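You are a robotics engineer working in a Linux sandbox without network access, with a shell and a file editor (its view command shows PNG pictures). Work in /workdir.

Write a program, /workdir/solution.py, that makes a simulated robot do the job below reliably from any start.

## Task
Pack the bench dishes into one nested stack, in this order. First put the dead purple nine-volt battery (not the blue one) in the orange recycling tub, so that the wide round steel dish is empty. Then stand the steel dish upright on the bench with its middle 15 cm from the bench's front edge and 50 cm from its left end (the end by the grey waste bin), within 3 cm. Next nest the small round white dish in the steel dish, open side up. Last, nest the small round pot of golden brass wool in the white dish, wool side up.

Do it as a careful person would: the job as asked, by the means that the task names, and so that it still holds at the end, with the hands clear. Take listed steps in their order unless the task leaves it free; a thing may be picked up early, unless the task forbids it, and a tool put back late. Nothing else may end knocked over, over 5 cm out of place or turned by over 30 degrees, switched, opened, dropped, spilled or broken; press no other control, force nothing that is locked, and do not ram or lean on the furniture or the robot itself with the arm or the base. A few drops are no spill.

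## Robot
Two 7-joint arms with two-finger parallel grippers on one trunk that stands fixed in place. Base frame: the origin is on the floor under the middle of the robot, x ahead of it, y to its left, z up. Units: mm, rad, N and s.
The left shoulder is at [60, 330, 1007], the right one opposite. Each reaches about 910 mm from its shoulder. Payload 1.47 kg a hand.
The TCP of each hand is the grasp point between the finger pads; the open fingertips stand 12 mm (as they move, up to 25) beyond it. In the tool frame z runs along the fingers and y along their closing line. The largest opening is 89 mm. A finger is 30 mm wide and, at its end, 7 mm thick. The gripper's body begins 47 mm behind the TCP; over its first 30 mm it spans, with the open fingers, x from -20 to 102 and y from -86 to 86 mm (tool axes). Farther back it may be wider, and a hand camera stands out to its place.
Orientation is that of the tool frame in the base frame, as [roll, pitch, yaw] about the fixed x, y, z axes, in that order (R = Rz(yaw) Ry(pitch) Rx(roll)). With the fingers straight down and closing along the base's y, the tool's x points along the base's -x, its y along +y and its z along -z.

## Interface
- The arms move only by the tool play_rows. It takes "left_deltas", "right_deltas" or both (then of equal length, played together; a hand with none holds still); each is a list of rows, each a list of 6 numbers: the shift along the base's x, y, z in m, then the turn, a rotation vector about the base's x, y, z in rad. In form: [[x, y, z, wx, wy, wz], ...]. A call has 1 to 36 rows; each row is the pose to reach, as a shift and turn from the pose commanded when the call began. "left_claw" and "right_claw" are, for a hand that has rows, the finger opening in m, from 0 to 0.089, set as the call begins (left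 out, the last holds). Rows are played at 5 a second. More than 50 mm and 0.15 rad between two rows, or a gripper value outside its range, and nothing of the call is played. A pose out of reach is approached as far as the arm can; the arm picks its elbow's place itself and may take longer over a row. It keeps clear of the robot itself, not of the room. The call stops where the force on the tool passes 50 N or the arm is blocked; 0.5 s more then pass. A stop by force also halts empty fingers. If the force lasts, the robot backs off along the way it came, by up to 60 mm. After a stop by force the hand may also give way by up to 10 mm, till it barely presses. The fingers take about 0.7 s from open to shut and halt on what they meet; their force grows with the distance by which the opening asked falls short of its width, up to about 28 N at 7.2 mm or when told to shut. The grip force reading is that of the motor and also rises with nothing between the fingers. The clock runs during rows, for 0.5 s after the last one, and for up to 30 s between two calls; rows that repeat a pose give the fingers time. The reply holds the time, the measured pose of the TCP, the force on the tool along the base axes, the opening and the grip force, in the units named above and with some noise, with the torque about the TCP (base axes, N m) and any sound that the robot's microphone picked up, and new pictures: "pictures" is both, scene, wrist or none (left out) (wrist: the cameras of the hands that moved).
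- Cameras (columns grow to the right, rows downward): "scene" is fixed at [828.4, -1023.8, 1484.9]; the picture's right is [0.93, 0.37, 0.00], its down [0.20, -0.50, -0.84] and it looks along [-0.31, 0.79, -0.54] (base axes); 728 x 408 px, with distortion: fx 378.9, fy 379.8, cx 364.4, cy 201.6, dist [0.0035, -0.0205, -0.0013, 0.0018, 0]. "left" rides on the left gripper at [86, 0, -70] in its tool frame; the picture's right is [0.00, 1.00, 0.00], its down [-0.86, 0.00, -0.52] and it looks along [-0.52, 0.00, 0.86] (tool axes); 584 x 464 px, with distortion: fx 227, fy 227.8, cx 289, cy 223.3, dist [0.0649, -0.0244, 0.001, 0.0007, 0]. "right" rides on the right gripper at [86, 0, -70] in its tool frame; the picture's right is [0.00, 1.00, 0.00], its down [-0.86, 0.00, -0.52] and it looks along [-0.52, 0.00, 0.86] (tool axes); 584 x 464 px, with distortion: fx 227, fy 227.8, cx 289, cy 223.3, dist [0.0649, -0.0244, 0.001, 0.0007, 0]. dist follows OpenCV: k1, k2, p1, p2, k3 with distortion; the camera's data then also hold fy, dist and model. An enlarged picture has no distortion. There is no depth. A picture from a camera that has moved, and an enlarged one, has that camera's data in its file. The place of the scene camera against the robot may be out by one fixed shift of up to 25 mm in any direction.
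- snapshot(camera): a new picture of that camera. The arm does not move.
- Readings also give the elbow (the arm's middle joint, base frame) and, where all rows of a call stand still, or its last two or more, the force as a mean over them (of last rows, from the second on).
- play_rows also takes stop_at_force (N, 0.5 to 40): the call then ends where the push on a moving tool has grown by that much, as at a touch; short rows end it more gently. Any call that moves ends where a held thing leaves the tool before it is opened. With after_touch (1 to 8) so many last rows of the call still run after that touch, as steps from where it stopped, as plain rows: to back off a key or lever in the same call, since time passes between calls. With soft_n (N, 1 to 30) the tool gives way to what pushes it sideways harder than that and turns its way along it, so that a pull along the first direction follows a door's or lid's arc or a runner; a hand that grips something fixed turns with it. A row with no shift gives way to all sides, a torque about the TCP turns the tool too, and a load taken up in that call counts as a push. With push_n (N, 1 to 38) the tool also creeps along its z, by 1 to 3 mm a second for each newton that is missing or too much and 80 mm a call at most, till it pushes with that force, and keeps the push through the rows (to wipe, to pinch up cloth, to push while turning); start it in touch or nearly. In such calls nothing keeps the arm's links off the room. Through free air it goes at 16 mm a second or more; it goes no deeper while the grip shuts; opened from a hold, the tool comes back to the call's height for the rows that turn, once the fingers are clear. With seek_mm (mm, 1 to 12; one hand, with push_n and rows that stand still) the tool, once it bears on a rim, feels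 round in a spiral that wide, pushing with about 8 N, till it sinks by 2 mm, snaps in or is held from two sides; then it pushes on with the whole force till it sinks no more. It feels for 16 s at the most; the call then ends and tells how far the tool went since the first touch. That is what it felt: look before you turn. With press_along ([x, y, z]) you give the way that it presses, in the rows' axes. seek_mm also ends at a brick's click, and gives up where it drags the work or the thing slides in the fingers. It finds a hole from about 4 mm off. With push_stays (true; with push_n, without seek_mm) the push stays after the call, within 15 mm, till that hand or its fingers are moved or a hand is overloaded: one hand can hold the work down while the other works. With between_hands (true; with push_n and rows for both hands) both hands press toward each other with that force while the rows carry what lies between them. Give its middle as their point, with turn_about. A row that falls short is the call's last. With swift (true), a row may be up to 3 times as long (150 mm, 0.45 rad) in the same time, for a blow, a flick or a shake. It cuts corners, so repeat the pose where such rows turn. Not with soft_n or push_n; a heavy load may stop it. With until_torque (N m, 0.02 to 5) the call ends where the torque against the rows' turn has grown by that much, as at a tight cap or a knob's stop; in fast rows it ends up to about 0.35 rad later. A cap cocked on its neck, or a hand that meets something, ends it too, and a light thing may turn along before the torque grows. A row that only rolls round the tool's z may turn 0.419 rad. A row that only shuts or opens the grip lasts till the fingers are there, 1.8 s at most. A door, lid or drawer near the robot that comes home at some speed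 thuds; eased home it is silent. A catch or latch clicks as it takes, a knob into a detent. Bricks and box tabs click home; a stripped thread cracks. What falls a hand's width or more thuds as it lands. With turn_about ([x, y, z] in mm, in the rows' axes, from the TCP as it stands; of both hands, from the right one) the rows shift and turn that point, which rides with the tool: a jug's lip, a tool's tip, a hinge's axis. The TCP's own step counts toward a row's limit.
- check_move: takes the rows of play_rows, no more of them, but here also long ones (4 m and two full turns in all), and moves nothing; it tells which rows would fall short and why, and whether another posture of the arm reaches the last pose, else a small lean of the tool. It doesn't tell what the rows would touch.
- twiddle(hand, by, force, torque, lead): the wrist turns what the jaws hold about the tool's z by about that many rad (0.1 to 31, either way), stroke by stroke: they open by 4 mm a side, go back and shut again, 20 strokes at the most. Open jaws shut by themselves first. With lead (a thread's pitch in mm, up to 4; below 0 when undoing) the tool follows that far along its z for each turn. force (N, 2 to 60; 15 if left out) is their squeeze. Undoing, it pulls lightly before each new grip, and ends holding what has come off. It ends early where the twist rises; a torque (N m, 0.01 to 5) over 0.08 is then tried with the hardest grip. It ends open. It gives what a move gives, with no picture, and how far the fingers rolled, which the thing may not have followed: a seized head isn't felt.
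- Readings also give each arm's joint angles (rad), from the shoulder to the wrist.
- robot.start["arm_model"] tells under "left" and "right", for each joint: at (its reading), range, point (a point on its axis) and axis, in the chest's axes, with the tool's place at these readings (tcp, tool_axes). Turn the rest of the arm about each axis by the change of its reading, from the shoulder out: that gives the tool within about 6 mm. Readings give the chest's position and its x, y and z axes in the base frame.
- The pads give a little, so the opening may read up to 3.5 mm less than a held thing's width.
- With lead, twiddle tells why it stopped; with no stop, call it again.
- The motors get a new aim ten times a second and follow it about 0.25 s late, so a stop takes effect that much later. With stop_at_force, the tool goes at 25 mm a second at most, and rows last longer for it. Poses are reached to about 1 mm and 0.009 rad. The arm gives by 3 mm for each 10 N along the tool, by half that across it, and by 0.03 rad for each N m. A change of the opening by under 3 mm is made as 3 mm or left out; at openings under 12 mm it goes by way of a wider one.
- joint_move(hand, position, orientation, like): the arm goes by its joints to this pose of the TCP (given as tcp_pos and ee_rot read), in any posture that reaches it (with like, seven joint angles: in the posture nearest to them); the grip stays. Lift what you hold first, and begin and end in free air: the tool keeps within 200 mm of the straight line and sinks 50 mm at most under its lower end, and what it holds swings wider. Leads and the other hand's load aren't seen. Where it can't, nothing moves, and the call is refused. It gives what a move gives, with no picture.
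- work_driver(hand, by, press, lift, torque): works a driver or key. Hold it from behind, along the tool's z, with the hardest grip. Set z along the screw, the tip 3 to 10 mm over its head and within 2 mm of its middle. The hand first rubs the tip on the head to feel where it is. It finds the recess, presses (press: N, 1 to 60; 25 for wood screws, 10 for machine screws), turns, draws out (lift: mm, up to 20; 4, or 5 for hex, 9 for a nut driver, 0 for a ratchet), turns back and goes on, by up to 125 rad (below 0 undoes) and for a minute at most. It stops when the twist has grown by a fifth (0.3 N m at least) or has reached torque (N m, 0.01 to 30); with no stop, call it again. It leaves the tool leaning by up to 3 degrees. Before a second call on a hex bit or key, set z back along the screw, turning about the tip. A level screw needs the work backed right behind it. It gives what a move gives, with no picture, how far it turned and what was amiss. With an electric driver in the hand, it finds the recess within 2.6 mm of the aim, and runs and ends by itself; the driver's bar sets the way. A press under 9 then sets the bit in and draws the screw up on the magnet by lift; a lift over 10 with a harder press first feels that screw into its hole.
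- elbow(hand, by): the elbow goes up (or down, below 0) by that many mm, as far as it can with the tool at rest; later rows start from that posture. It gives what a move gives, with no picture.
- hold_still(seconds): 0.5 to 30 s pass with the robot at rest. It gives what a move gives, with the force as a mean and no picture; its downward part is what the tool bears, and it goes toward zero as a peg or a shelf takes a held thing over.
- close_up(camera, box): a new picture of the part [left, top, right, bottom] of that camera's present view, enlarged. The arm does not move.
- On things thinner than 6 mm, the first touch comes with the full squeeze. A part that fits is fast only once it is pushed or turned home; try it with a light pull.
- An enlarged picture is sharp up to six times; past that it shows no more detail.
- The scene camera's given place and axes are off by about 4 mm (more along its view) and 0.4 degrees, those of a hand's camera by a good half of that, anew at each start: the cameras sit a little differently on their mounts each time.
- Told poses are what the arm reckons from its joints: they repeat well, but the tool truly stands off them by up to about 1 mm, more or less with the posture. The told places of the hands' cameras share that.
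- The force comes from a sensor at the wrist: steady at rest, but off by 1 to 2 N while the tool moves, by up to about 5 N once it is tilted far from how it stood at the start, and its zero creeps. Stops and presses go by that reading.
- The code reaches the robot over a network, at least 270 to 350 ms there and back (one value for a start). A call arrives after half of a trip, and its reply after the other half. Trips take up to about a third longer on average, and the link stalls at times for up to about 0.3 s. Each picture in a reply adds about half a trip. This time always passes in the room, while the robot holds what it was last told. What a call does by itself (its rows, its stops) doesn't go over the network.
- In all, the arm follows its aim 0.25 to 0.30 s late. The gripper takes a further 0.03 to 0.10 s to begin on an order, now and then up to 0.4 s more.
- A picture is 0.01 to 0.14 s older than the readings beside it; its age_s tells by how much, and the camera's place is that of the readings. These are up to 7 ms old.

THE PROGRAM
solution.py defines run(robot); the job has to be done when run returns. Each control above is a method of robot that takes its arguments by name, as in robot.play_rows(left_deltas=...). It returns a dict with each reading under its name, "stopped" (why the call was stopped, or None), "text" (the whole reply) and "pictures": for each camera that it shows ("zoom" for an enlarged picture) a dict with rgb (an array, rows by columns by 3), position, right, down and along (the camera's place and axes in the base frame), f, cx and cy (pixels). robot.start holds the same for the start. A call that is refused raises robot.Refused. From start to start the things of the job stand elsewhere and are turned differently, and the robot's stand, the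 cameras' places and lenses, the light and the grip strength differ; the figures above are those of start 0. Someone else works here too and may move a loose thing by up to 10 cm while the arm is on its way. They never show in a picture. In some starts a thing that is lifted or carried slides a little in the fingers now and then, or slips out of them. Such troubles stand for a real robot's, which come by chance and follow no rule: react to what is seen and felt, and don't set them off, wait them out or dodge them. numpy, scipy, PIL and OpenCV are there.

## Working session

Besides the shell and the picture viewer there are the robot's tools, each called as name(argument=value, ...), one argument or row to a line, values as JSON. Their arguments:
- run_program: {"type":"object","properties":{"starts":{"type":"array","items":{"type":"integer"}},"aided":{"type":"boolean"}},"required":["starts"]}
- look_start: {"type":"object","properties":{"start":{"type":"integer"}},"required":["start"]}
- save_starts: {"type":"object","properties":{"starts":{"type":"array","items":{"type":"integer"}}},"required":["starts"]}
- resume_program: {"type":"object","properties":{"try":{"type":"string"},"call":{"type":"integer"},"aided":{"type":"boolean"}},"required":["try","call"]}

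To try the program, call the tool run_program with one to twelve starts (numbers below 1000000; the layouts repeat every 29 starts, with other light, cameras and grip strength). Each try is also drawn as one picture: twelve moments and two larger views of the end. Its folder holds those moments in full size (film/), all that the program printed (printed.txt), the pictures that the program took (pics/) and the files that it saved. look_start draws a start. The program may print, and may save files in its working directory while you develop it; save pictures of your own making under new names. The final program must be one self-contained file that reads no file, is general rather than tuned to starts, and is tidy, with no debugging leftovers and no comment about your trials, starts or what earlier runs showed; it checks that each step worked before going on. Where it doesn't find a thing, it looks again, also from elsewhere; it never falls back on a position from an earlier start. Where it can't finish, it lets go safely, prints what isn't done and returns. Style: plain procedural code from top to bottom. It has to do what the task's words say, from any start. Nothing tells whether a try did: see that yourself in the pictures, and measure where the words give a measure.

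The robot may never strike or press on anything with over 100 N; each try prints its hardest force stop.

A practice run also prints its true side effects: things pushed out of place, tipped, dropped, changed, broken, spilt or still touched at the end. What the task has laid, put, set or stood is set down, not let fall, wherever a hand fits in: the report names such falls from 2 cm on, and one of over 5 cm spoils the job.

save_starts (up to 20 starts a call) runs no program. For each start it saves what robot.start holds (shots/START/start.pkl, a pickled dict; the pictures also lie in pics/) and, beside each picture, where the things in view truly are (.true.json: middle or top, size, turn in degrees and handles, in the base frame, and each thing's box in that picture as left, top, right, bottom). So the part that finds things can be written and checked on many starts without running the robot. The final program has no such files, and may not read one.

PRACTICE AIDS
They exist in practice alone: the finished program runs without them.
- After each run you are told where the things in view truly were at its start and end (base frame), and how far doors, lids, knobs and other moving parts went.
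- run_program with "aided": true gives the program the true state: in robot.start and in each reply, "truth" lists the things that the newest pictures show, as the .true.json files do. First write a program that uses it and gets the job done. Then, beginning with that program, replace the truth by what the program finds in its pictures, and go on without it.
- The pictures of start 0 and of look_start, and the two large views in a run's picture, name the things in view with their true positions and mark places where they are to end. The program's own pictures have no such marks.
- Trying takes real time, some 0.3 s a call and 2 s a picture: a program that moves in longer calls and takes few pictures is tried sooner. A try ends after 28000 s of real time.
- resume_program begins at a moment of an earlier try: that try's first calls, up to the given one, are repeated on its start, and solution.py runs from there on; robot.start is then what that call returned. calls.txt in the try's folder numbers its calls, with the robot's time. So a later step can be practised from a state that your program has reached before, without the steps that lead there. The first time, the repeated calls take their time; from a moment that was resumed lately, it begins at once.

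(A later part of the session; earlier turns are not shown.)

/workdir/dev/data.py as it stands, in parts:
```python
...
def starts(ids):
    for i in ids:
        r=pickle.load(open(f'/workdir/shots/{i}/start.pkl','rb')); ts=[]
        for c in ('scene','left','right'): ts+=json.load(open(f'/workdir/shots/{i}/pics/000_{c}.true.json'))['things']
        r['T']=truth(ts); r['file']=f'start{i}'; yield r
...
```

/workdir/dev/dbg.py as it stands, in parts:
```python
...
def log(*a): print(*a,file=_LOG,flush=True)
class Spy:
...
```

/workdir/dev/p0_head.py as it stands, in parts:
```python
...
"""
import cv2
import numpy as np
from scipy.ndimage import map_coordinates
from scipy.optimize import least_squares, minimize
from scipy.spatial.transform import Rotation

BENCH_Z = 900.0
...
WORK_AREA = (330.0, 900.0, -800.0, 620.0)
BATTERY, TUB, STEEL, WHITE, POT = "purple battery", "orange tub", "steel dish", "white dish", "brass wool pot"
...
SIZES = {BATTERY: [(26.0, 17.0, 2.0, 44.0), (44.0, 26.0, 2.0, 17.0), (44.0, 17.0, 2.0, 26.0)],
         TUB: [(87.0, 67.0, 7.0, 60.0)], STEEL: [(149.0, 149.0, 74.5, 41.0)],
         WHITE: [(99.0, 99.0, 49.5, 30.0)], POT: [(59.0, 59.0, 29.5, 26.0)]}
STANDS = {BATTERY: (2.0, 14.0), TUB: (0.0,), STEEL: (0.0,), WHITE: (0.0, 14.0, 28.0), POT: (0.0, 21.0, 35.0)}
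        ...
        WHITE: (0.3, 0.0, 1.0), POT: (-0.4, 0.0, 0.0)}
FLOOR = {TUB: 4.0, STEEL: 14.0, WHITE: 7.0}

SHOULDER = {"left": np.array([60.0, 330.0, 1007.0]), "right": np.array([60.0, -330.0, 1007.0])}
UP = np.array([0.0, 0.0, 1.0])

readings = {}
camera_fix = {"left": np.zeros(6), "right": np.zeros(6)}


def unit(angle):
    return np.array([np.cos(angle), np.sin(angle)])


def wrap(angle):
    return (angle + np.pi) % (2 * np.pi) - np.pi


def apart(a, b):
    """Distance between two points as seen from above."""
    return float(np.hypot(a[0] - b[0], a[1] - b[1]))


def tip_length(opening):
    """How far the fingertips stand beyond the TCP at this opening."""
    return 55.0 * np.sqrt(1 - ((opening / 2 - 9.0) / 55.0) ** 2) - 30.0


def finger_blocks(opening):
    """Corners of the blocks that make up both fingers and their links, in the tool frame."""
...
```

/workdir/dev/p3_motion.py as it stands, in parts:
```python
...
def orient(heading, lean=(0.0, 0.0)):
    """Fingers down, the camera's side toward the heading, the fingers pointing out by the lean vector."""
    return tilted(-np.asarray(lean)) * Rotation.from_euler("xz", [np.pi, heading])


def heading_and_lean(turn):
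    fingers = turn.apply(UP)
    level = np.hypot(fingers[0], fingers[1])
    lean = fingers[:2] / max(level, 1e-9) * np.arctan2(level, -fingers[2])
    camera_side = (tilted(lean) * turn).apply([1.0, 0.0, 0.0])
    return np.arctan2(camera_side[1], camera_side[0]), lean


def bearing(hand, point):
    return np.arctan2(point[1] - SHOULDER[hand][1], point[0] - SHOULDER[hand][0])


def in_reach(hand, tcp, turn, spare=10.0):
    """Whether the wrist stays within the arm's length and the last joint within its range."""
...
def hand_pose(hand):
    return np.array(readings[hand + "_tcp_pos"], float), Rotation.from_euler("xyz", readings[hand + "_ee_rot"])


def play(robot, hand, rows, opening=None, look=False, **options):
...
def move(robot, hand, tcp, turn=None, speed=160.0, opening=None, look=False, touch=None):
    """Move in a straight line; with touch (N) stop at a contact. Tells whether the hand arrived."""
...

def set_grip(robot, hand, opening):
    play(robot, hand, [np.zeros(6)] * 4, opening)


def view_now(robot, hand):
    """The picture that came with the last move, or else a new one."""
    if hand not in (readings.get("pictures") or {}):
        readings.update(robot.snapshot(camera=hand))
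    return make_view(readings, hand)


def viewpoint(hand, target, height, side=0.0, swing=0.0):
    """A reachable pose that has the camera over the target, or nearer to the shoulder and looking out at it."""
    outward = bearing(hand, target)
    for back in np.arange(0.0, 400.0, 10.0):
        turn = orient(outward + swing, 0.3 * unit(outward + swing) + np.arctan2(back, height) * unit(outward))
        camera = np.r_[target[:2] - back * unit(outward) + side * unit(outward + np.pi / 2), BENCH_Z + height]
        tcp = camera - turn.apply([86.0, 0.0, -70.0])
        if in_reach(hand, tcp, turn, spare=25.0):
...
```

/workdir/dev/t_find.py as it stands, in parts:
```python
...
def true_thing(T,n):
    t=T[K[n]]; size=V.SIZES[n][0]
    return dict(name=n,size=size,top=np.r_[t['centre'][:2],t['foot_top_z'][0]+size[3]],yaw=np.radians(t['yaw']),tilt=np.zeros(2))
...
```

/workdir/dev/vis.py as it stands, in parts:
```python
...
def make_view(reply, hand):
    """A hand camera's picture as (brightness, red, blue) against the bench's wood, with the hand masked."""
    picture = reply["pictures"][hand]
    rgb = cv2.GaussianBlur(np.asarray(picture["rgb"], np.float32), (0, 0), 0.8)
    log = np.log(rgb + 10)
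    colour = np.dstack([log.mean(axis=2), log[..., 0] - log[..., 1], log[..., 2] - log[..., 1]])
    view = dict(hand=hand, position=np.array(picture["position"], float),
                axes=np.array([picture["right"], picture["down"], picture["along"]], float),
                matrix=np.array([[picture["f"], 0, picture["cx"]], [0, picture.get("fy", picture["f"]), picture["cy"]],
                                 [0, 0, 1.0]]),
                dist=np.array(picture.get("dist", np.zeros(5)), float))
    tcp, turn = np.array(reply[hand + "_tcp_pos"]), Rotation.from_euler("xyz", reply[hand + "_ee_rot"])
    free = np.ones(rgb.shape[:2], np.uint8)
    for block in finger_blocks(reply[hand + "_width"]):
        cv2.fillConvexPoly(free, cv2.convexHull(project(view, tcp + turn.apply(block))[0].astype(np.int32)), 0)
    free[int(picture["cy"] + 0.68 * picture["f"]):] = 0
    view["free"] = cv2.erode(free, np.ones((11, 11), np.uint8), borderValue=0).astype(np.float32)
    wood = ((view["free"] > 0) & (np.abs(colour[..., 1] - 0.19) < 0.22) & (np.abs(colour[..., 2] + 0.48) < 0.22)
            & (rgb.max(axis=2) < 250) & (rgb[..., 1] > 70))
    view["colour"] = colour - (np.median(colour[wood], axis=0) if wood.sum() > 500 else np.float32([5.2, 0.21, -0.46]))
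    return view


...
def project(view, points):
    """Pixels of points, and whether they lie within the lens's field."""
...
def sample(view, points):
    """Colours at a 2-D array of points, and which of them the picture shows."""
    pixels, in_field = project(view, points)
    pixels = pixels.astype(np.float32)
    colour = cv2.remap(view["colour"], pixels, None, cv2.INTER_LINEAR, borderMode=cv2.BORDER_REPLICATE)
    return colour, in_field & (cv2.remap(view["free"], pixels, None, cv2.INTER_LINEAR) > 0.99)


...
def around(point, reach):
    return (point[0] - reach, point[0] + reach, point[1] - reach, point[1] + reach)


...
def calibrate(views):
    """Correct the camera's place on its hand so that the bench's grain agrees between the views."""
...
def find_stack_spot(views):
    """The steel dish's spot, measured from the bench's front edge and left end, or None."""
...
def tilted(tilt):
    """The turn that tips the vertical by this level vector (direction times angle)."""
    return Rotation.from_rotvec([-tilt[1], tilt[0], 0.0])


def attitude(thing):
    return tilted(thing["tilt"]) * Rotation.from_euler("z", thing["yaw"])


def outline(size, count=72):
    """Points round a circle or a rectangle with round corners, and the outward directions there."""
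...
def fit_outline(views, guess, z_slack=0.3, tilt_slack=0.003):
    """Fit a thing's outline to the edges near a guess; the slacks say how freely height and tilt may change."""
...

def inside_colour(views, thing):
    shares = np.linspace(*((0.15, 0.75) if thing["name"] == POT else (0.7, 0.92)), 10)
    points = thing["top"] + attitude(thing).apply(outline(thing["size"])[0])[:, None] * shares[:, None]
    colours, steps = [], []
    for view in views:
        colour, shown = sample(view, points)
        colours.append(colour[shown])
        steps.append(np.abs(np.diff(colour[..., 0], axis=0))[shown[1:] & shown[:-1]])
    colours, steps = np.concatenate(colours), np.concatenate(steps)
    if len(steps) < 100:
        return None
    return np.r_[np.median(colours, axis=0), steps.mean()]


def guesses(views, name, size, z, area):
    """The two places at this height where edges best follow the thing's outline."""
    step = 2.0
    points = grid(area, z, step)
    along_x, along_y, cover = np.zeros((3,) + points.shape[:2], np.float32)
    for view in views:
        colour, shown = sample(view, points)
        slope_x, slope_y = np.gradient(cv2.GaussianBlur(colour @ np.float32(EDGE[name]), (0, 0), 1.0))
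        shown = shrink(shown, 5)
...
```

```bash
cd /workdir/dev; python3 - <<'E'
h=open('p0_head.py').read()
h=h.replace('''FLOOR = {TUB: 4.0, STEEL: 14.0, WHITE: 7.0}
''','''# For the open things: the height of the floor inside, and how far the wall narrows toward the foot.
FLOOR = {TUB: 4.0, STEEL: 14.0, WHITE: 7.0}
TAPER = {TUB: 3.0, STEEL: 12.0, WHITE: 14.0}

# The steps in their order: what is moved, what it goes into, and by which hand.
STEPS = [(BATTERY, TUB, "left"), (STEEL, None, "left"), (WHITE, STEEL, "right"), (POT, WHITE, "right")]
MOST_TRIES = 8
''')
h=h.replace('''camera_fix = {"left": np.zeros(6), "right": np.zeros(6)}
''','''camera_fix = {"left": np.zeros(6), "right": np.zeros(6)}
seen = {}
''')
a=h.index('def tip_length'); 
h=h[:a]+'''def finger_profile(opening):
    """Places along the tool's z, from the gripper's body to the fingertip, and a finger's outer side at each."""
    half = opening / 2
    tip = 55.0 * np.sqrt(1 - ((half - 9.0) / 55.0) ** 2) - 30.0
    return np.array([-52.0, tip - 45, tip - 30, tip]), np.array([60 + 0.6 * half, half + 20, half + 12, half + 7])


def tip_length(opening):
    return finger_profile(opening)[0][-1]


'''
open('p0_head.py','w').write(h)
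v=open('p1_vision.py').read()
v=v.replace('''    for block in finger_blocks(reply[hand + "_width"]):
        cv2.fillConvexPoly(free, cv2.convexHull(project(view, tcp + turn.apply(block))[0].astype(np.int32)), 0)
''','''    opening = reply[hand + "_width"]
    along, outer = finger_profile(opening)
    for side, part in product((-1, 1), range(3)):
        block = [(x, side * y, along[i]) for i in (part, part + 1) for y in (opening / 2, outer[i]) for x in (-15, 15)]
        cv2.fillConvexPoly(free, cv2.convexHull(project(view, tcp + turn.apply(block))[0].astype(np.int32)), 0)
''')
open('p1_vision.py','w').write(v)
h=open('p0_head.py').read()
h=h.replace('''import cv2
import numpy as np
from scipy.ndimage import map_coordinates
from scipy.optimize import least_squares, minimize
''','''from itertools import product

import cv2
import numpy as np
from scipy.optimize import least_squares
''')
open('p0_head.py','w').write(h)
t=open('p2_things.py').read()
a=t.index('def inside_colour'); b=t.index('def guesses')
t=t[:a]+'''def has_right_colour(view, thing):
    """Whether what lies just inside the outline looks like the thing."""
    shares = np.linspace(*((0.15, 0.75) if thing["name"] == POT else (0.7, 0.92)), 10)
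    colour, shown = sample(view, thing["top"] + attitude(thing).apply(outline(thing["size"])[0])[:, None] * shares[:, None])
    steps = np.abs(np.diff(colour[..., 0], axis=0))[shown[1:] & shown[:-1]]
    if len(steps) < 150:
        return False
    (bright, red, blue), rough = np.median(colour[shown], axis=0), steps.mean()
    return {BATTERY: -0.15 < red < 0.5 and blue > 0.45 and red + blue > 0.52,
            TUB: red > 0.2 and blue < 0.0,
            STEEL: -0.35 < red < 0.05 and 0.12 < blue < 0.6 and bright < 0.0,
            WHITE: -0.35 < red < 0.05 and 0.12 < blue < 0.6 and bright > -0.7,
            POT: abs(red) < 0.2 and blue < -0.12 and bright < -0.1 and rough > 0.045}[thing["name"]]


'''+t[b:]
t+='''def find(views, name, area):
    """The thing as the views show it within the area, or None."""
    places = [guess for size, stand in product(SIZES[name], STANDS[name])
              for guess in guesses(views, name, size, BENCH_Z + stand + size[3], area)]
    found = []
    for guess in sorted(places, key=lambda guess: -guess["score"])[:4]:
        level = fit_outline(views, guess)
        leaning = fit_outline(views, guess, z_slack=10.0, tilt_slack=0.3 if name in (WHITE, POT) else 0.003)
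        leaning["score"] -= 0.15
        found += [thing for thing in (level, leaning)
                  if thing["score"] > 0.55 and any(has_right_colour(view, thing) for view in views)]
    return max(found, key=lambda thing: thing["score"], default=None)


def stands_there(view, thing, slack):
    now = fit_outline([view], thing)
    return now["score"] > 0.4 and apart(now["top"], thing["top"]) < slack


'''
open('p2_things.py','w').write(t)
m=open('p3_motion.py').read()
m=m.replace('''def set_grip(robot, hand, opening):
    play(robot, hand, [np.zeros(6)] * 4, opening)


def view_now(robot, hand):
    """The picture that came with the last move, or else a new one."""
    if hand not in (readings.get("pictures") or {}):
        readings.update(robot.snapshot(camera=hand))
    return make_view(readings, hand)


def viewpoint(hand, target, height, side=0.0, swing=0.0):
    """A reachable pose that has the camera over the target, or nearer to the shoulder and looking out at it."""
    outward = bearing(hand, target)
    for back in np.arange(0.0, 400.0, 10.0):
        turn = orient(outward + swing, 0.3 * unit(outward + swing) + np.arctan2(back, height) * unit(outward))
        camera = np.r_[target[:2] - back * unit(outward) + side * unit(outward + np.pi / 2), BENCH_Z + height]
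''','''def set_grip(robot, hand, opening, look=False):
    play(robot, hand, [np.zeros(6)] * 4, opening, look)


def view_now(robot, hand):
    """The picture that came with the last move, or else a new one."""
    if hand not in (readings.get("pictures") or {}):
        readings.update(robot.snapshot(camera=hand))
    return make_view(readings, hand)


def viewpoint(hand, target, height, side=0.0, swing=0.0):
    """A reachable pose with the camera over the target or beside it, or else nearer and looking out at it."""
    outward = bearing(hand, target)
    for back in np.arange(0.0, 400.0, 10.0):
        turn = orient(outward + swing, 0.3 * unit(outward + swing) + np.arctan2(back, height) * unit(outward))
        camera = np.r_[target[:2] - back * unit(outward) + side * unit(outward + swing + np.pi / 2), BENCH_Z + height]
''')
open('p3_motion.py','w').write(m)
E
cat > p4_job.py <<'E'
def look(robot, hand, target, height, side=0.0, swing=0.0):
    move(robot, hand, *viewpoint(hand, target, height, side, swing), speed=200.0, look=True)
    return view_now(robot, hand)


def park(robot, hand):
    move(robot, hand, *viewpoint(hand, HOME[hand], 370.0), speed=200.0)


# ---------------------------------------------------------------- looking

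def survey(robot, hand):
    """Look over the hand's side of the bench, calibrate its camera and note roughly where its things are."""
    views = [look(robot, hand, HOME[hand], 370.0)]
    for shift in (0.0, 60.0):
        views += [look(robot, hand, HOME[hand] + shift * unit(-np.pi / 2), 260.0, swing=swing) for swing in (-1.5, 0.0, 1.5)]
        if calibrate(views):
            break
    for name in {name for step in STEPS if step[2] == hand for name in step[:2] if name} - set(seen):
        thing = find(views, name, WORK_AREA)
        if thing:
            seen[name] = thing
    return views


def look_around(robot, hand, name):
    """Search the bench within the hand's reach, place by place."""
    for ahead, aside in product((0.0, 120.0), (0.0, -200.0, 200.0)):
        target = HOME[hand] + (ahead, aside)
        thing = find([look(robot, hand, target, 300.0, side) for side in (60.0, -60.0)], name, WORK_AREA)
        if thing:
            return thing
    return None


def locate(robot, hand, names):
    """Measure each thing afresh in two views from above it. Gives the name of one that isn't found, or None."""
    views, target = [], None
    for name in names:
        rough, thing = seen.get(name), None
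        for attempt, swing in enumerate((0.0, 0.0, 0.9, -0.9, 0.0)):
            if rough is None or attempt == 4:
                rough = look_around(robot, hand, name)
                if rough is None:
                    return name
            if attempt or target is None or apart(rough["top"], target) > 40:
                target = rough["top"]
                views = [look(robot, hand, target, 235.0, side, swing) for side in (90.0, -90.0)]
            thing = find(views, name, around(target, 190.0))
            if thing and apart(thing["top"], target) < 60:
                seen[name] = thing
                break
            rough = thing or rough
        else:
            return name
    return None


# ---------------------------------------------------------------- planning a carry

def surface(thing):
    """Points on a thing's rim and wall."""
    ring, outward = outline(thing["size"], 48)
    wall = TAPER.get(thing["name"], 0.0) * outward + thing["size"][3] * UP
    return thing["top"] + attitude(thing).apply(np.concatenate([ring - share * wall for share in np.linspace(0, 1, 4)]))


def crowding(tcp, turn, opening, points):
    """By how many mm the hand comes nearer to the points than is comfortable."""
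    x, y, z = turn.inv().apply(points - tcp).T
    along, outer = finger_profile(opening)
    fingers = np.max([np.abs(x) - 15, opening / 2 - np.abs(y), np.abs(y) - np.interp(z, along, outer), z - along[-1]], axis=0)
    body = np.max([np.abs(x - 45) - 65, np.abs(y) - 86, z + 47], axis=0)
    return max(0.0, 9.0 - np.minimum(fingers, body).min())


def grips(hand, thing):
    """Ways to hold a thing: a dish by its wall, anything else across its top."""
    name, size = thing["name"], thing["size"]
    outward, tilt = bearing(hand, thing["top"]), tilted(thing["tilt"])
    found = []
    if name in (STEEL, WHITE):
        inset, depth, lean, width, release = (3.0, 20.0, 0.24, 5.0, 24.0) if name == STEEL else (1.8, 14.0, 0.4, 7.0, 15.0)
        for swing, side in product(np.arange(-7, 9) * np.pi / 8, (-1, 1)):
            inward = unit(outward + swing)
            turn = orient(outward + swing + side * np.pi / 2, lean * inward)
            tcp = np.r_[(inset - size[2]) * inward, 0.0] + turn.apply(UP) * (depth - tip_length(width))
            found.append(dict(tcp=thing["top"] + tilt.apply(tcp), turn=tilt * turn, width=width, opening=34.0,
                              release=release, cost=0.5 * abs(swing) + 0.1 * (side + 1)))
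        return found
    if name == POT:
        depth, ways = 12.0, [(outward + i * np.pi / 8, 64.0) for i in range(-5, 6)]
    else:
        depth, ways = min(22.0, size[3] - 7.0), [(thing["yaw"] + i * np.pi / 2, size[(i + 1) % 2]) for i in range(4)]
    for (heading, width), lean, spare in product(ways, (0.0, 0.15, 0.3, 0.45), (22.0, 12.0)):
        turn = orient(heading, lean * unit(heading) * np.sign(np.cos(heading - outward)))
        tcp = -depth * UP - turn.apply(UP) * tip_length(width)
        found.append(dict(tcp=thing["top"] + tilt.apply(tcp), turn=tilt * turn, width=width, opening=width + spare,
                          release=width + 5.0, cost=0.5 * abs(wrap(heading - outward)) + abs(lean - 0.15) + 5.0 / spare))
    return found


def backed_off(tcp, turn):
    """The place straight back along the fingers at which their tips are above all the things."""
    fingers = turn.apply(UP)
    return tcp - fingers * (25.0 + max(BENCH_Z + 72.0 - tcp[2], 10.0) / -fingers[2])


def plan_carry(hand, thing, goal, failed):
    """The best grip, the pose in which to set the thing down with its top at the goal, and the height to carry it at."""
    others = [other for other in seen.values() if other is not thing]
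    points = np.concatenate([surface(other) for other in others])
    radius = np.hypot(*thing["size"][:2]) / 2 if thing["name"] == BATTERY else thing["size"][2]
    way = np.linspace(thing["top"], goal, 40)[:, None, :2]
    passed = [surface(other) for other in others
              if other["size"][0] > thing["size"][0] or apart(other["top"], thing["top"]) > radius]
    passed = [wall[:, 2].max() for wall in passed if np.linalg.norm(wall[:, :2] - way, axis=2).min() < radius + 10]
    foot = max(passed, default=BENCH_Z) + 20.0
    rise, drop = foot - surface(thing)[:, 2].min(), foot + thing["size"][3] - goal[2]

    def usable(tcp, turn, lift):
        return all(in_reach(hand, place, turn) for place in (tcp, tcp + lift * UP, backed_off(tcp, turn)))

    options = [grip for grip in grips(hand, thing) if usable(grip["tcp"], grip["turn"], rise)]
    for grip in options:
        grip["cost"] += 0.2 * crowding(grip["tcp"], grip["turn"], grip["opening"], points)
        grip["cost"] += 0.4 * sum((turn.inv() * grip["turn"]).magnitude() < 0.2 for turn in failed)
    best = None
    for grip, spin in product(sorted(options, key=lambda grip: grip["cost"])[:30], np.arange(-11, 13) * np.pi / 12):
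        change = Rotation.from_euler("z", spin) * tilted(thing["tilt"]).inv()
        tcp, turn = goal + change.apply(grip["tcp"] - thing["top"]), change * grip["turn"]
        if usable(tcp, turn, drop):
            cost = (grip["cost"] + 0.2 * crowding(tcp, turn, grip["release"], points) + 0.1 * abs(spin)
                    + 0.2 * abs(wrap(heading_and_lean(turn)[0] - bearing(hand, goal))))
            if best is None or cost < best["cost"]:
                best = dict(grip, cost=cost, rise=rise, drop=drop, end_tcp=tcp, end_turn=turn)
    return best


# ---------------------------------------------------------------- carrying

def holding(hand):
    return readings[hand + "_width"] > 1.2 and "left the tool" not in (readings.get("stopped") or "")


def let_go(robot, hand, opening):
    """Open the fingers and draw them out along their length."""
    set_grip(robot, hand, opening)
    tcp, turn = hand_pose(hand)
    move(robot, hand, backed_off(tcp, turn), turn, speed=60.0)


def pick_up(robot, hand, thing, plan):
    """Close the fingers on the thing, provided that it still stands where it was seen."""
    if not move(robot, hand, backed_off(plan["tcp"], plan["turn"]), plan["turn"], opening=plan["opening"], look=True):
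        return False
    if not stands_there(view_now(robot, hand), thing, 5.0):
        return False
    move(robot, hand, plan["tcp"], plan["turn"], speed=25.0, touch=5.0)
    if np.linalg.norm(hand_pose(hand)[0] - plan["tcp"]) < 5.0:
        set_grip(robot, hand, 0.0, look=thing["name"] != BATTERY)
        if (abs(readings[hand + "_width"] - plan["width"]) < 3.7
                and (thing["name"] == BATTERY or stands_there(view_now(robot, hand), thing, 9.0))):
            return True
    let_go(robot, hand, plan["opening"])
    return False


def lower(robot, hand, tcp, turn, lowest_tips):
    """Lower what is held until it bears. Tells whether it came down about as far as planned."""
    tips = tcp + turn.apply(UP) * tip_length(readings[hand + "_width"])
    move(robot, hand, tcp - UP * min(25.0, tips[2] - lowest_tips), turn, speed=20.0, touch=3.0)
    return hand_pose(hand)[0][2] < tcp[2] + 15.0


def carry(robot, hand, thing, plan, holder):
    """Bring the gripped thing to its goal and set it down; if the goal has moved or is blocked, put it back."""
    lifted, above = plan["tcp"] + plan["rise"] * UP, plan["end_tcp"] + plan["drop"] * UP
    landmark = {TUB: TUB, STEEL: STEEL, WHITE: STEEL}.get(holder)
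    placed = (move(robot, hand, lifted, plan["turn"], speed=60.0) and holding(hand)
              and move(robot, hand, above, plan["end_turn"], speed=110.0, look=bool(landmark)) and holding(hand)
              and (not landmark or stands_there(view_now(robot, hand), seen[landmark], 8.0))
              and lower(robot, hand, plan["end_tcp"], plan["end_turn"], BENCH_Z + (16.0 if holder == TUB else 4.0)))
    if not placed and holding(hand):
        tcp = hand_pose(hand)[0]
        for place, turn in ((np.r_[tcp[:2], max(tcp[2], above[2])], None), (lifted, plan["turn"])):
            if holding(hand):
                move(robot, hand, place, turn, speed=80.0)
        if holding(hand):
            lower(robot, hand, plan["tcp"], plan["turn"], BENCH_Z + 4.0)
    tcp, turn = hand_pose(hand)
    thing["top"] = tcp + (turn * plan["turn"].inv()).apply(thing["top"] - plan["tcp"])
    if holding(hand):
        let_go(robot, hand, plan["release"])
    else:
        move(robot, hand, tcp + 40.0 * UP, turn, speed=60.0)


# ---------------------------------------------------------------- the job

def goal_of(name, holder, spot):
    """Where the middle of the thing's top is to end."""
    if holder is None:
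        return np.r_[spot, BENCH_Z + seen[name]["size"][3]]
    return seen[holder]["top"] + UP * (FLOOR[holder] - seen[holder]["size"][3] + seen[name]["size"][3])


def in_place(name, holder, spot):
    thing = seen[name]
    miss = thing["top"] - goal_of(name, holder, spot)
    if name == BATTERY:
        return all(np.abs(attitude(seen[TUB]).inv().apply(miss)) < np.r_[np.array(seen[TUB]["size"][:2]) / 2, 12.0])
    return (np.hypot(miss[0], miss[1]) < {STEEL: 15.0, WHITE: 15.0, POT: 9.0}[name]
            and abs(miss[2]) < 7.0 and np.hypot(*thing["tilt"]) < 0.15)


def do_steps(robot, spot, checked):
    """Work at the first step that isn't seen to hold, until all do. Gives what stands in the way, or None."""
    tries, failed = dict.fromkeys(SIZES, 0), {name: [] for name in SIZES}
    active = "left"
    for _ in range(2 * MOST_TRIES * len(STEPS)):
        open_steps = [step for step in STEPS if step[0] not in checked or not in_place(*step[:2], spot)]
        if not open_steps:
            return None
        name, holder, hand = open_steps[0]
        checked -= {step[0] for step in STEPS[STEPS.index(open_steps[0]):]}
        if hand != active:
            park(robot, active)
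            active = hand
        missing = locate(robot, hand, [other for other in (STEEL if name == POT else None, holder, name) if other])
        if missing:
            return f"the {missing} wasn't found"
        if not all(in_place(*step[:2], spot) for step in STEPS if step[0] in checked):
            continue
        if in_place(name, holder, spot):
            checked.add(name)
            continue
        tries[name] += 1
        if tries[name] > MOST_TRIES:
            return f"the {name} didn't come to its place in {MOST_TRIES} tries"
        plan = plan_carry(hand, seen[name], goal_of(name, holder, spot), failed[name])
        if plan is None:
            return f"the {name} or its goal is out of reach"
        if pick_up(robot, hand, seen[name], plan):
            carry(robot, hand, seen[name], plan, holder)
        else:
            failed[name].append(plan["turn"])
    return "the things didn't stay in their places"


def run(robot):
    readings.update(robot.start)
    seen.clear()
    checked = set()
    park(robot, "right")
    views = survey(robot, "left")
    spot = find_stack_spot(views)
    park(robot, "left")
    survey(robot, "right")
    park(robot, "right")
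    trouble = do_steps(robot, spot, checked)
    for hand in ("left", "right"):
        park(robot, hand)
    print(trouble or "done")
E
sed -i 's/^UP = np.array(\[0.0, 0.0, 1.0\])/HOME = {"left": np.array([590.0, 280.0]), "right": np.array([590.0, -330.0])}\nUP = np.array([0.0, 0.0, 1.0])/' p0_head.py
cat > spy_tail.py <<'E'

_run=run
def _wrap(n,fmt):
    f=globals()[n]
    def g(*a,**k):
        r=f(*a,**k); log('  ##',n,fmt(a,k,r)); return r
    globals()[n]=g
def _t(t): return None if t is None else '%s top %s yaw %d tilt %s h%d s%.2f'%(t['name'],np.round(t['top'],1),np.degrees(t['yaw']),np.round(t['tilt'],2),t['size'][3],t['score'])
_wrap('find',lambda a,k,r:(a[1],len(a[0]),_t(r)))
_wrap('stands_there',lambda a,k,r:(r,_t(fit_outline([a[0]],a[1])),np.round(a[1]['top'],1)))
_wrap('calibrate',lambda a,k,r:(r,np.round(camera_fix[a[0][0]['hand']]*[1,1,1,57,57,57],2)))
_wrap('find_stack_spot',lambda a,k,r:r)
_wrap('plan_carry',lambda a,k,r:r and {k:(np.round(np.r_[heading_and_lean(v)],2).tolist() if isinstance(v,Rotation) else np.round(v,1).tolist()) for k,v in r.items()})
_wrap('pick_up',lambda a,k,r:r)
_wrap('lower',lambda a,k,r:(r,round(hand_pose(a[1])[0][2]-a[2][2],1)))
_EV=[]
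_pu=pick_up
def pick_up(robot,hand,thing,plan):
    r=_pu(robot,hand,thing,plan); _EV.append(thing['name'][:3]+('+' if r else '-')); return r
def run(robot):
    _run(Spy(robot)); print(' '.join(_EV),'t=%d'%readings['clock'],'pics',_N[0])
E
cat > build.sh <<'E'
cd /workdir/dev
cat p0_head.py p1_vision.py p2_things.py p3_motion.py p4_job.py > vis.py
if [ "$1" = final ]; then cp vis.py ../solution.py; else cat vis.py dbg.py spy_tail.py $1 > ../solution.py; fi
python3 -c "import ast;ast.parse(open('/workdir/solution.py').read())"
E
sh build.sh; cat > /tmp/t.py <<'E'
import sys; sys.path.insert(0,'/workdir/dev')
from t_find import *
for r in starts(range(29)):
    V.seen.clear()
    for n in K: V.seen[n]=true_thing(r['T'],n)
    spot=V.seen[V.STEEL]['top'][:2]+[0,-190]; line=r['file']
    for name,holder,hand in V.STEPS:
        g=V.goal_of(name,holder,spot); t=time.time(); p=V.plan_carry(hand,V.seen[name],g,[])
        if p is None: line+=' | NONE'
        else:
            h0,l0=V.heading_and_lean(p['turn']); h1,l1=V.heading_and_lean(p['end_turn'])
            line+=' | c%.1f h%.1f>%.1f l%.2f o%d r%d'%(p['cost'],V.wrap(h0-V.bearing(hand,p['tcp'])),V.wrap(h1-V.bearing(hand,g)),np.hypot(*l0),p['opening'],p['rise'])
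        V.seen[name]['top']=g
    print(line,round(time.time()-t,2))
E
python3 /tmp/t.py
```

```text
start0 | c0.9 h0.3>1.6 l0.15 o48 r66 | c0.1 h-1.6>0.0 l0.24 o34 r20 | c0.9 h-1.6>-0.0 l0.40 o34 r61 | c1.8 h0.0>-0.0 l0.00 o86 r64 0.1
start1 | c1.7 h-1.3>-0.0 l0.15 o39 r66 | c0.2 h-1.6>-0.3 l0.24 o34 r20 | c0.9 h-1.6>-0.2 l0.40 o34 r61 | c1.8 h0.0>-0.2 l0.00 o86 r64 0.09
start2 | c0.6 h0.4>-0.6 l0.15 o48 r66 | c0.2 h-1.6>-0.3 l0.24 o34 r20 | c0.7 h-1.6>0.0 l0.40 o34 r61 | c1.7 h0.0>0.0 l0.15 o86 r64 0.1
start3 | c0.7 h0.3>1.0 l0.15 o48 r66 | c0.2 h-1.6>-0.3 l0.24 o34 r20 | c0.8 h-1.6>-0.2 l0.40 o34 r61 | c1.8 h0.0>-0.1 l0.00 o86 r64 0.09
start4 | c0.5 h0.3>0.3 l0.15 o48 r66 | c0.1 h-1.6>0.0 l0.24 o34 r20 | c0.7 h-1.6>0.1 l0.40 o34 r61 | c1.8 h0.0>-0.0 l0.00 o86 r64 0.1
start5 | c0.7 h0.2>-1.1 l0.15 o48 r66 | c0.1 h-1.6>-0.2 l0.24 o34 r20 | c0.9 h-1.6>0.0 l0.40 o34 r61 | c1.8 h0.0>0.0 l0.00 o86 r64 0.1
start6 | c0.7 h0.2>1.2 l0.15 o48 r66 | c0.1 h-1.6>0.0 l0.24 o34 r20 | c0.8 h-1.6>0.0 l0.40 o34 r61 | c1.8 h0.0>-0.0 l0.00 o86 r64 0.1
start7 | c1.0 h0.2>0.4 l0.30 o48 r66 | c0.2 h-1.6>-0.2 l0.24 o34 r20 | c0.9 h-1.6>-0.3 l0.40 o34 r61 | c1.8 h0.0>-0.1 l0.15 o86 r64 0.07
start8 | c0.5 h0.4>0.2 l0.15 o48 r66 | c0.2 h-1.6>-0.3 l0.24 o34 r20 | c0.7 h-1.6>0.0 l0.40 o34 r61 | c1.8 h0.0>-0.1 l0.00 o86 r64 0.1
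start9 | c0.4 h0.2>0.1 l0.15 o48 r66 | c0.2 h-1.6>-0.2 l0.24 o34 r20 | c0.7 h-1.6>-0.2 l0.40 o34 r61 | c1.9 h0.0>0.1 l0.15 o86 r64 0.07
start10 | c0.7 h0.4>-1.0 l0.15 o48 r66 | c0.2 h-1.6>-0.3 l0.24 o34 r20 | c1.0 h-1.6>-0.2 l0.40 o34 r61 | c1.8 h0.0>-0.1 l0.00 o86 r64 0.1
start11 | c0.6 h0.2>-0.8 l0.15 o48 r66 | c0.1 h-1.6>-0.2 l0.24 o34 r20 | c0.8 h-1.6>-0.2 l0.40 o34 r61 | c1.8 h0.0>-0.0 l0.00 o86 r64 0.1
start12 | c0.8 h0.3>-1.3 l0.15 o48 r66 | c0.1 h-1.6>0.0 l0.24 o34 r20 | c0.7 h-1.6>0.0 l0.40 o34 r61 | c1.8 h0.0>-0.1 l0.15 o86 r64 0.1
start13 | c0.7 h0.3>-0.7 l0.15 o48 r66 | c0.1 h-1.6>0.0 l0.24 o34 r20 | c0.8 h-1.6>0.0 l0.40 o34 r61 | c1.8 h0.0>-0.2 l0.00 o86 r64 0.1
start14 | c0.8 h0.2>1.3 l0.15 o48 r66 | c0.2 h-1.6>-0.2 l0.24 o34 r20 | c0.7 h-1.6>-0.2 l0.40 o34 r61 | c2.0 h0.0>0.0 l0.15 o86 r64 0.07
start15 | c0.7 h0.3>-0.9 l0.15 o48 r66 | c0.1 h-1.6>0.0 l0.24 o34 r20 | c0.8 h-1.6>-0.0 l0.40 o34 r61 | c1.8 h0.0>-0.1 l0.00 o86 r64 0.1
start16 | c0.6 h0.3>-0.5 l0.15 o48 r66 | c0.1 h-1.6>0.0 l0.24 o34 r20 | c0.8 h-1.6>0.0 l0.40 o34 r61 | c1.8 h0.0>-0.1 l0.00 o86 r64 0.1
start17 | c0.9 h0.4>-1.4 l0.15 o48 r66 | c0.1 h-1.6>0.0 l0.24 o34 r20 | c0.9 h-1.6>-0.1 l0.40 o34 r61 | c1.8 h0.0>-0.2 l0.00 o86 r64 0.1
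start18 | c0.5 h0.3>-0.2 l0.15 o48 r66 | c0.1 h-1.6>0.0 l0.24 o34 r20 | c0.8 h-1.6>-0.1 l0.40 o34 r61 | c1.8 h0.0>0.0 l0.00 o86 r64 0.1
start19 | c0.7 h0.2>1.1 l0.15 o48 r66 | c0.2 h-1.6>-0.2 l0.24 o34 r20 | c0.8 h-1.6>-0.2 l0.40 o34 r61 | c1.7 h0.0>-0.0 l0.15 o86 r64 0.07
start20 | c0.6 h0.3>-0.5 l0.15 o48 r66 | c0.1 h-1.6>0.0 l0.24 o34 r20 | c0.9 h-1.6>-0.0 l0.40 o34 r61 | c1.8 h0.0>-0.0 l0.15 o86 r64 0.1
start21 | c0.6 h0.3>-0.7 l0.15 o48 r66 | c0.1 h-1.6>0.0 l0.24 o34 r20 | c0.8 h-1.6>0.0 l0.40 o34 r61 | c1.8 h0.0>-0.2 l0.00 o86 r64 0.1
start22 | c0.7 h0.3>1.1 l0.15 o48 r66 | c0.1 h-1.6>0.0 l0.24 o34 r20 | c0.7 h-1.6>-0.1 l0.40 o34 r61 | c1.8 h0.0>-0.0 l0.00 o86 r64 0.1
start23 | c0.6 h0.3>-0.9 l0.15 o48 r66 | c0.1 h-1.6>0.0 l0.24 o34 r20 | c0.8 h-1.6>0.0 l0.40 o34 r61 | c1.8 h0.0>0.0 l0.00 o86 r64 0.1
start24 | c0.5 h0.4>-0.2 l0.15 o48 r66 | c0.2 h-1.6>-0.3 l0.24 o34 r20 | c0.7 h-1.6>0.0 l0.40 o34 r61 | c1.8 h0.0>0.0 l0.00 o86 r64 0.1
start25 | c0.5 h0.4>-0.2 l0.15 o48 r66 | c0.2 h-1.6>-0.5 l0.24 o34 r20 | c0.8 h-1.6>0.0 l0.40 o34 r61 | c1.8 h0.0>-0.0 l0.00 o86 r64 0.1
start26 | c0.5 h0.4>0.3 l0.15 o48 r66 | c0.2 h-1.6>-0.5 l0.24 o34 r20 | c0.7 h-1.6>0.1 l0.40 o34 r61 | c1.8 h0.0>0.0 l0.00 o86 r64 0.1
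start27 | c0.4 h0.3>-0.2 l0.15 o48 r66 | c0.1 h-1.6>0.0 l0.24 o34 r20 | c0.8 h-1.6>-0.1 l0.40 o34 r61 | c1.8 h0.0>-0.1 l0.00 o86 r64 0.1
start28 | c0.4 h0.3>0.2 l0.15 o48 r66 | c0.1 h-1.6>0.0 l0.24 o34 r20 | c0.8 h-1.6>-0.1 l0.40 o34 r61 | c1.8 h0.0>-0.1 l0.00 o86 r64 0.1
```

```bash
cd /workdir/dev; python3 - <<'E'
s=open('p4_job.py').read()
s=s.replace('''points) + 0.1 * abs(spin)
                    + 0.2 * abs(wrap(''','''points) + 0.25 * abs(spin)
                    + 0.1 * abs(wrap(''')
open('p4_job.py','w').write(s)
E
sh build.sh; python3 /tmp/t.py | head -8
```

```text
start0 | c0.9 h0.3>1.6 l0.15 o48 r66 | c0.1 h-1.6>-1.3 l0.24 o34 r20 | c0.9 h-1.6>-1.8 l0.40 o34 r61 | c1.8 h0.0>-0.3 l0.00 o86 r64 0.1
start1 | c1.9 h0.3>-0.0 l0.15 o48 r66 | c0.1 h-1.6>-1.3 l0.24 o34 r20 | c0.9 h-1.6>-1.8 l0.40 o34 r61 | c1.8 h0.0>-0.5 l0.00 o86 r64 0.09
start2 | c0.6 h0.4>-0.6 l0.15 o48 r66 | c0.1 h-1.6>-1.3 l0.24 o34 r20 | c0.7 h-1.6>-1.8 l0.40 o34 r61 | c1.7 h0.0>-0.5 l0.15 o86 r64 0.1
start3 | c0.7 h0.3>1.0 l0.15 o48 r66 | c0.1 h-1.6>-1.3 l0.24 o34 r20 | c0.8 h-1.6>-2.0 l0.40 o34 r61 | c1.8 h0.0>-0.7 l0.00 o86 r64 0.09
start4 | c0.5 h0.3>0.3 l0.15 o48 r66 | c0.1 h-1.6>-1.3 l0.24 o34 r20 | c0.7 h-1.6>-1.8 l0.40 o34 r61 | c1.8 h0.0>-0.8 l0.00 o86 r64 0.11
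start5 | c0.7 h0.2>-1.1 l0.15 o48 r66 | c0.1 h-1.6>-1.2 l0.24 o34 r20 | c0.9 h-1.6>-1.8 l0.40 o34 r61 | c1.8 h0.0>-1.0 l0.00 o86 r64 0.11
start6 | c0.8 h0.2>1.2 l0.15 o48 r66 | c0.1 h-1.6>-1.3 l0.24 o34 r20 | c0.8 h-1.6>-1.8 l0.40 o34 r61 | c1.8 h0.0>-0.8 l0.00 o86 r64 0.1
start7 | c1.1 h0.2>0.4 l0.30 o48 r66 | c0.1 h-1.6>-1.3 l0.24 o34 r20 | c0.9 h-1.6>-1.8 l0.40 o34 r61 | c1.7 h0.0>-0.6 l0.15 o86 r64 0.07
```

run_program(
  starts=[0,1,16],
  aided=true,
)

```text
start 0: the program ran to its end; ended at 218 s after 68 calls; force stops 0; side effects: none; picture: runs/008_start0/film.png
truly, at the start (base frame, mm): nine volt battery middle [590.0, 160.0, 938.0], turned -90.0 degrees; battery recycling tub middle [566.0, 334.0, 930.0], turned -176.0 degrees; parts dish middle [590.0, 160.0, 921.0], turned -90.0 degrees; bare bench front top [590.0, -120.0, 900.0], turned -90.0 degrees; oil dish middle [540.0, -210.0, 916.0], turned 145.0 degrees; brass wool pot middle [662.0, -193.0, 913.0], turned -161.0 degrees
truly, at the end (base frame, mm): battery recycling tub middle [566.0, 334.0, 930.0], turned -176.0 degrees; parts dish middle [590.0, -28.0, 921.0], turned -89.0 degrees; bare bench front top [590.0, -120.0, 900.0], turned -90.0 degrees; oil dish middle [588.0, -31.0, 930.0], turned 144.0 degrees; brass wool pot middle [588.0, -31.0, 934.0], turned -160.0 degrees; solder spool middle [770.0, -330.0, 917.0], turned -150.0 degrees; grimy bridge cover middle [775.0, 200.0, 908.0], turned -78.0 degrees; wiring block middle [780.0, -235.0, 916.0], turned -90.0 degrees; spare pickup middle [780.0, 100.0, 908.0], turned -82.0 degrees; nine volt battery middle [760.0, 35.0, 924.0], turned -90.0 degrees; black probe lead middle [805.0, -152.0,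 903.0]; grimy knob middle [850.0, 170.0, 910.0], turned -90.0 degrees; iron cord middle [805.0, -529.0, 906.0]
truly, parts that move: cleaner start button slides from 0 (shut) to 3 (open) mm: -0 at the start, -0 to -0 on the way, -0 at the end; heat dial turns from 0 (shut) to 240 (open) degrees: 0 at the start, 0 to 0 on the way, 0 at the end; meter dial turns from 0 (shut) to 100 (open) degrees: 0 at the start, 0 to 0 on the way, 0 at the end
done
pur+ ste+ whi+ bra+ t=217 pics 41

start 1: the program ran to its end; ended at 265 s after 85 calls; force stops 0; side effects: none; picture: runs/008_start1/film.png
truly, at the start (base frame, mm): nine volt battery middle [640.0, 160.0, 938.0], turned -90.0 degrees; battery recycling tub middle [732.0, 337.0, 930.0], turned 176.0 degrees; parts dish middle [640.0, 160.0, 921.0], turned -90.0 degrees; bare bench front top [640.0, -120.0, 900.0], turned -90.0 degrees; oil dish middle [582.0, -186.0, 916.0], turned -169.0 degrees; brass wool pot middle [654.0, -314.0, 913.0], turned 31.0 degrees
truly, at the end (base frame, mm): battery recycling tub middle [732.0, 337.0, 930.0], turned 176.0 degrees; parts dish middle [628.0, -31.0, 921.0], turned -90.0 degrees; bare bench front top [640.0, -120.0, 900.0], turned -90.0 degrees; oil dish middle [629.0, -30.0, 930.0], turned -168.0 degrees; brass wool pot middle [629.0, -30.0, 934.0], turned 31.0 degrees; solder spool middle [820.0, -330.0, 917.0], turned -150.0 degrees; grimy bridge cover middle [825.0, 200.0, 908.0], turned -78.0 degrees; wiring block middle [830.0, -235.0, 916.0], turned -90.0 degrees; spare pickup middle [830.0, 100.0, 908.0], turned -82.0 degrees
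truly, parts that move: cleaner start button slides from 0 (shut) to 3 (open) mm: -0 at the start, -0 to -0 on the way, -0 at the end; ultrasonic cleaner lid turns from 0 (shut) to 98 (open) degrees: -0 at the start, -0 to -0 on the way, -0 at the end; meter dial turns from 0 (shut) to 100 (open) degrees: 0 at the start, 0 to 0 on the way, 0 at the end; heat dial turns from 0 (shut) to 240 (open) degrees: 0 at the start, 0 to 0 on the way, 0 at the end
done
pur- pur+ ste+ whi+ bra+ t=265 pics 58

start 16: the program ran to its end; ended at 131 s after 39 calls; force stops 0; side effects: none; picture: runs/008_start16/film.png
truly, at the start (base frame, mm): nine volt battery middle [590.0, 160.0, 938.0], turned -90.0 degrees; battery recycling tub middle [671.0, 336.0, 930.0], turned 67.0 degrees; parts dish middle [590.0, 160.0, 921.0], turned -90.0 degrees; bare bench front top [590.0, -120.0, 900.0], turned -90.0 degrees; oil dish middle [544.0, -316.0, 916.0], turned 74.0 degrees; brass wool pot middle [587.0, -536.0, 913.0], turned 153.0 degrees
truly, at the end (base frame, mm): nine volt battery middle [591.0, 160.0, 938.0], turned -88.0 degrees; battery recycling tub middle [671.0, 336.0, 930.0], turned 67.0 degrees; parts dish middle [590.0, 160.0, 921.0], turned -90.0 degrees; bare bench front top [590.0, -120.0, 900.0], turned -90.0 degrees; oil dish middle [544.0, -316.0, 916.0], turned 74.0 degrees; brass wool pot middle [587.0, -536.0, 913.0], turned 153.0 degrees; solder spool middle [770.0, -330.0, 917.0], turned -150.0 degrees; grimy bridge cover middle [775.0, 200.0, 908.0], turned -78.0 degrees; wiring block middle [780.0, -235.0, 916.0], turned -90.0 degrees; spare pickup middle [780.0, 100.0, 908.0], turned -82.0 degrees; rusty screw middle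 [851.0, 265.0, 903.0], turned -90.0 degrees; nine volt battery middle [760.0, 35.0, 924.0], turned -90.0 degrees; black probe lead middle [805.0, -152.0, 903.0]; rusty screw middle [860.0, 253.0, 903.0], turned -70.0 degrees; grimy knob middle [850.0, 170.0, 910.0], turned -90.0 degrees; iron cord middle [805.0, -529.0, 906.0]
truly, parts that move: cleaner start button slides from 0 (shut) to 3 (open) mm: -0 at the start, -0 to -0 on the way, -0 at the end; heat dial turns from 0 (shut) to 240 (open) degrees: 0 at the start, 0 to 0 on the way, 0 at the end; ultrasonic cleaner lid turns from 0 (shut) to 98 (open) degrees: -0 at the start, -0 to -0 on the way, -0 at the end
the orange tub wasn't found
pur+ t=131 pics 27
```

```bash
cd /workdir; cut -c1-220 runs/008_start16/log.txt | sed -n 1,200p | grep -v "^t.* n[0-9]* at.*pic" | head -70; echo; grep -A12 "plan_carry" runs/008_start1/log.txt | cut -c1-250 | head -16; grep "find_stack\|calib" runs/008_start1/log.txt
```

```text
        true nine volt battery [590.0, 160.0, 938.0] -90.0 0
        true battery recycling tub [671.0, 336.0, 930.0] 67.0 0
        true parts dish [590.0, 160.0, 921.0] -90.0 0
        true oil dish [544.0, -316.0, 916.0] 74.0 0
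        true brass wool pot [587.0, -536.0, 913.0] 153.0 0
t6.3 right n28 at [528.6, -330.1, 1177.9] F [-0.1, 0.2, 0.2] w 88.7 g 0.0 j7 0.084  
  ## calibrate (True, array([-0.79, -3.  , -1.44, -0.04, -0.67,  1.69]))
  ## find ('steel dish', 4, 'steel dish top [593.7 161.  941. ] yaw 8 tilt [-0.  0.] h41 s0.89')
  ## find ('orange tub', 4, 'orange tub top [662.4 334.2 971.6] yaw 68 tilt [-0. -0.] h60 s0.58')
  ## find ('purple battery', 4, 'purple battery top [593.7 162.8 958.1] yaw 91 tilt [-0.  0.] h44 s0.91')
  ## find_stack_spot [605.20682706 -27.5570912 ]
t34.7 left n17 at [528.5, 285.2, 1177.7] F [0.0, 0.2, 0.1] w 88.7 g 0.0 j7 0.0  
  ## calibrate (True, array([-0.56,  2.99,  3.82, -0.09,  0.88, -3.59]))
  ## find ('white dish', 4, 'white dish top [ 545.4 -313.7  929.9] yaw 9 tilt [ 0. -0.] h30 s1.00')
  ## find ('brass wool pot', 4, 'brass wool pot top [ 573.6 -535.   925.8] yaw 0 tilt [ 0. -0.] h26 s1.00')
t55.0 right n17 at [528.5, -329.9, 1177.9] F [-0.4, 0.2, 0.3] w 88.7 g 0.1 j7 0.11  
  ## find ('orange tub', 2, 'orange tub top [669.7 337.4 959.7] yaw 69 tilt [0. 0.] h60 s0.62')
  ## find ('purple battery', 2, 'purple battery top [587.7 160.4 958. ] yaw 91 tilt [-0. -0.] h44 s0.65')
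  ## plan_carry {'tcp': [584.0, 160.3, 960.6], 'turn': [0.03, 0.15, 0.01], 'width': 26.0, 'opening': 48.0, 'release': 31.0, 'cost': 0.6, 'rise': 65.7, 'drop': 76.0, 'end_tcp': [666.1, 338.2, 950.3], 'end_turn': [-0.23, 0
  ## stands_there (True, 'purple battery top [591.8 159.7 958. ] yaw 93 tilt [ 0. -0.] h44 s0.72', array([587.7, 160.4, 958. ]))
t70.5 left n9 at [584.1, 160.1, 960.2] F [-0.1, 0.0, 0.1] w 48.4 g 0.0 j7 0.431  
t72.5 left n4 at [584.0, 160.1, 960.5] F [-0.3, -0.1, 0.0] w 26.7 g 28.2 j7 0.431  
        true nine volt battery [590.0, 160.0, 938.0] -88.0 0
  ## pick_up True
t74.9 left n8 at [584.1, 160.2, 1026.3] F [-0.3, 0.0, -0.8] w 26.7 g 28.1 j7 0.405  
        true nine volt battery [590.0, 160.0, 1004.0] -89.0 0
        true nine volt battery [671.0, 337.0, 1004.0] -103.0 0
  ## stands_there (False, 'orange tub top [676.9 333.7 959.7] yaw 68 tilt [0. 0.] h60 s0.74', array([669.7, 337.4, 959.7]))
t79.6 left n3 at [665.2, 338.7, 1026.6] F [-0.2, -0.2, -0.6] w 26.4 g 27.7 j7 -0.255  
t83.4 left n15 at [584.2, 160.1, 1026.3] F [0.1, 0.2, -0.9] w 26.4 g 27.3 j7 0.4  
        true nine volt battery [590.0, 160.0, 1004.0] -89.0 0
t88.0 left n24 at [584.6, 160.2, 960.4] F [-0.2, 0.3, 0.1] w 26.4 g 28.3 j7 0.426 stopped in row 19 (left hand): the force on the tool changed by as muc 
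        true nine volt battery [591.0, 160.0, 938.0] -88.0 0
  ## lower (np.True_, np.float64(-0.2))
t90.0 left n4 at [584.6, 160.2, 960.4] F [-0.1, 0.2, -0.1] w 30.4 g 0.0 j7 0.426  
        true nine volt battery [591.0, 160.0, 938.0] -88.0 0
t92.0 left n6 at [578.7, 159.5, 996.6] F [0.1, 0.2, -0.4] w 30.4 g 0.0 j7 0.421  
  ## find ('orange tub', 2, None)
  ## find ('orange tub', 2, None)
  ## find ('orange tub', 2, None)
  ## find ('orange tub', 2, None)
  ## find ('orange tub', 2, 'orange tub top [667.9 340.1 959.7] yaw 68 tilt [0. 0.] h60 s0.70')
  ## find ('orange tub', 2, None)
t129.9 left n7 at [528.7, 285.6, 1177.2] F [0.0, 0.2, -0.3] w 30.4 g 0.1 j7 -0.147  
t131.3 right n3 at [528.7, -329.6, 1177.5] F [-0.4, 0.3, 0.3] w 88.7 g 0.0 j7 0.108  

  ## plan_carry {'tcp': [636.1, 163.4, 945.6], 'turn': [-1.62, -0.01, -0.15], 'width': 17.0, 'opening': 39.0, 'release': 22.0, 'cost': 2.9, 'rise': 65.9, 'drop': 76.0, 'end_tcp': [728.3, 339.9, 935.6], 'end_turn': [-1.36, 0.03, -0.15]}
t87.5 left n15 at [636.2, 170.4, 996.5] F [-0.3, 0.1, 0.4] w 38.8 g 0.0 j7 -1.466  pic 20
  ## stands_there (False, 'purple battery top [642.  161.5 940. ] yaw 85 tilt [0. 0.] h26 s0.82', array([635.9, 159.6, 939.9]))
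  ## pick_up False
t92.0 left n17 at [666.0, 426.3, 1042.8] F [-0.5, 0.0, -0.3] w 38.8 g 0.0 j7 -0.269  pic 21
t94.4 left n7 at [669.3, 245.6, 1042.7] F [-0.5, 0.3, 0.2] w 38.8 g 0.0 j7 0.127  pic 22
  ## find ('orange tub', 2, 'orange tub top [729.2 337.1 959.7] yaw 173 tilt [0. 0.] h60 s0.62')
t96.8 left n5 at [602.3, 263.2, 1042.7] F [-0.6, 0.0, 0.2] w 38.8 g 0.1 j7 -0.211  pic 23
t99.2 left n7 at [551.3, 91.2, 1043.1] F [-0.3, 0.2, 0.4] w 38.8 g 0.1 j7 0.209  pic 24
  ## find ('purple battery', 2, None)
t102.3 left n7 at [602.6, 263.5, 1042.4] F [-0.4, 0.0, 0.3] w 38.8 g 0.0 j7 -0.211  pic 25
t104.7 left n7 at [551.6, 89.9, 1042.4] F [-0.4, -0.1, 0.1] w 38.8 g 0.1 j7 0.215  pic 26
  ## find ('purple battery', 2, None)
--
  ## plan_carry {'tcp': [636.7, 160.2, 948.6], 'turn': [0.04, 0.15, 0.01], 'width': 26.0, 'opening': 48.0, 'release': 31.0, 'cost': 1.7, 'rise': 77.7, 'drop': 76.0, 'end_tcp': [727.4, 333.8, 950.3], 'end_turn': [1.09, 0.07, 0.13]}
t114.3 left n8 at [629.3, 160.2, 997.2] F [-0.2, 0.1, 0.4] w 48.0 g 0.1 j7 0.401  pic 29
  ## calibrate (True, array([ 0.77,  0.16,  0.74,  0.11,  0.29, -1.8 ]))
  ## find_stack_spot [633.72216611 -31.70883577]
  ## calibrate (True, array([ 1.62,  5.64,  0.83,  0.01,  0.19, -0.07]))
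```

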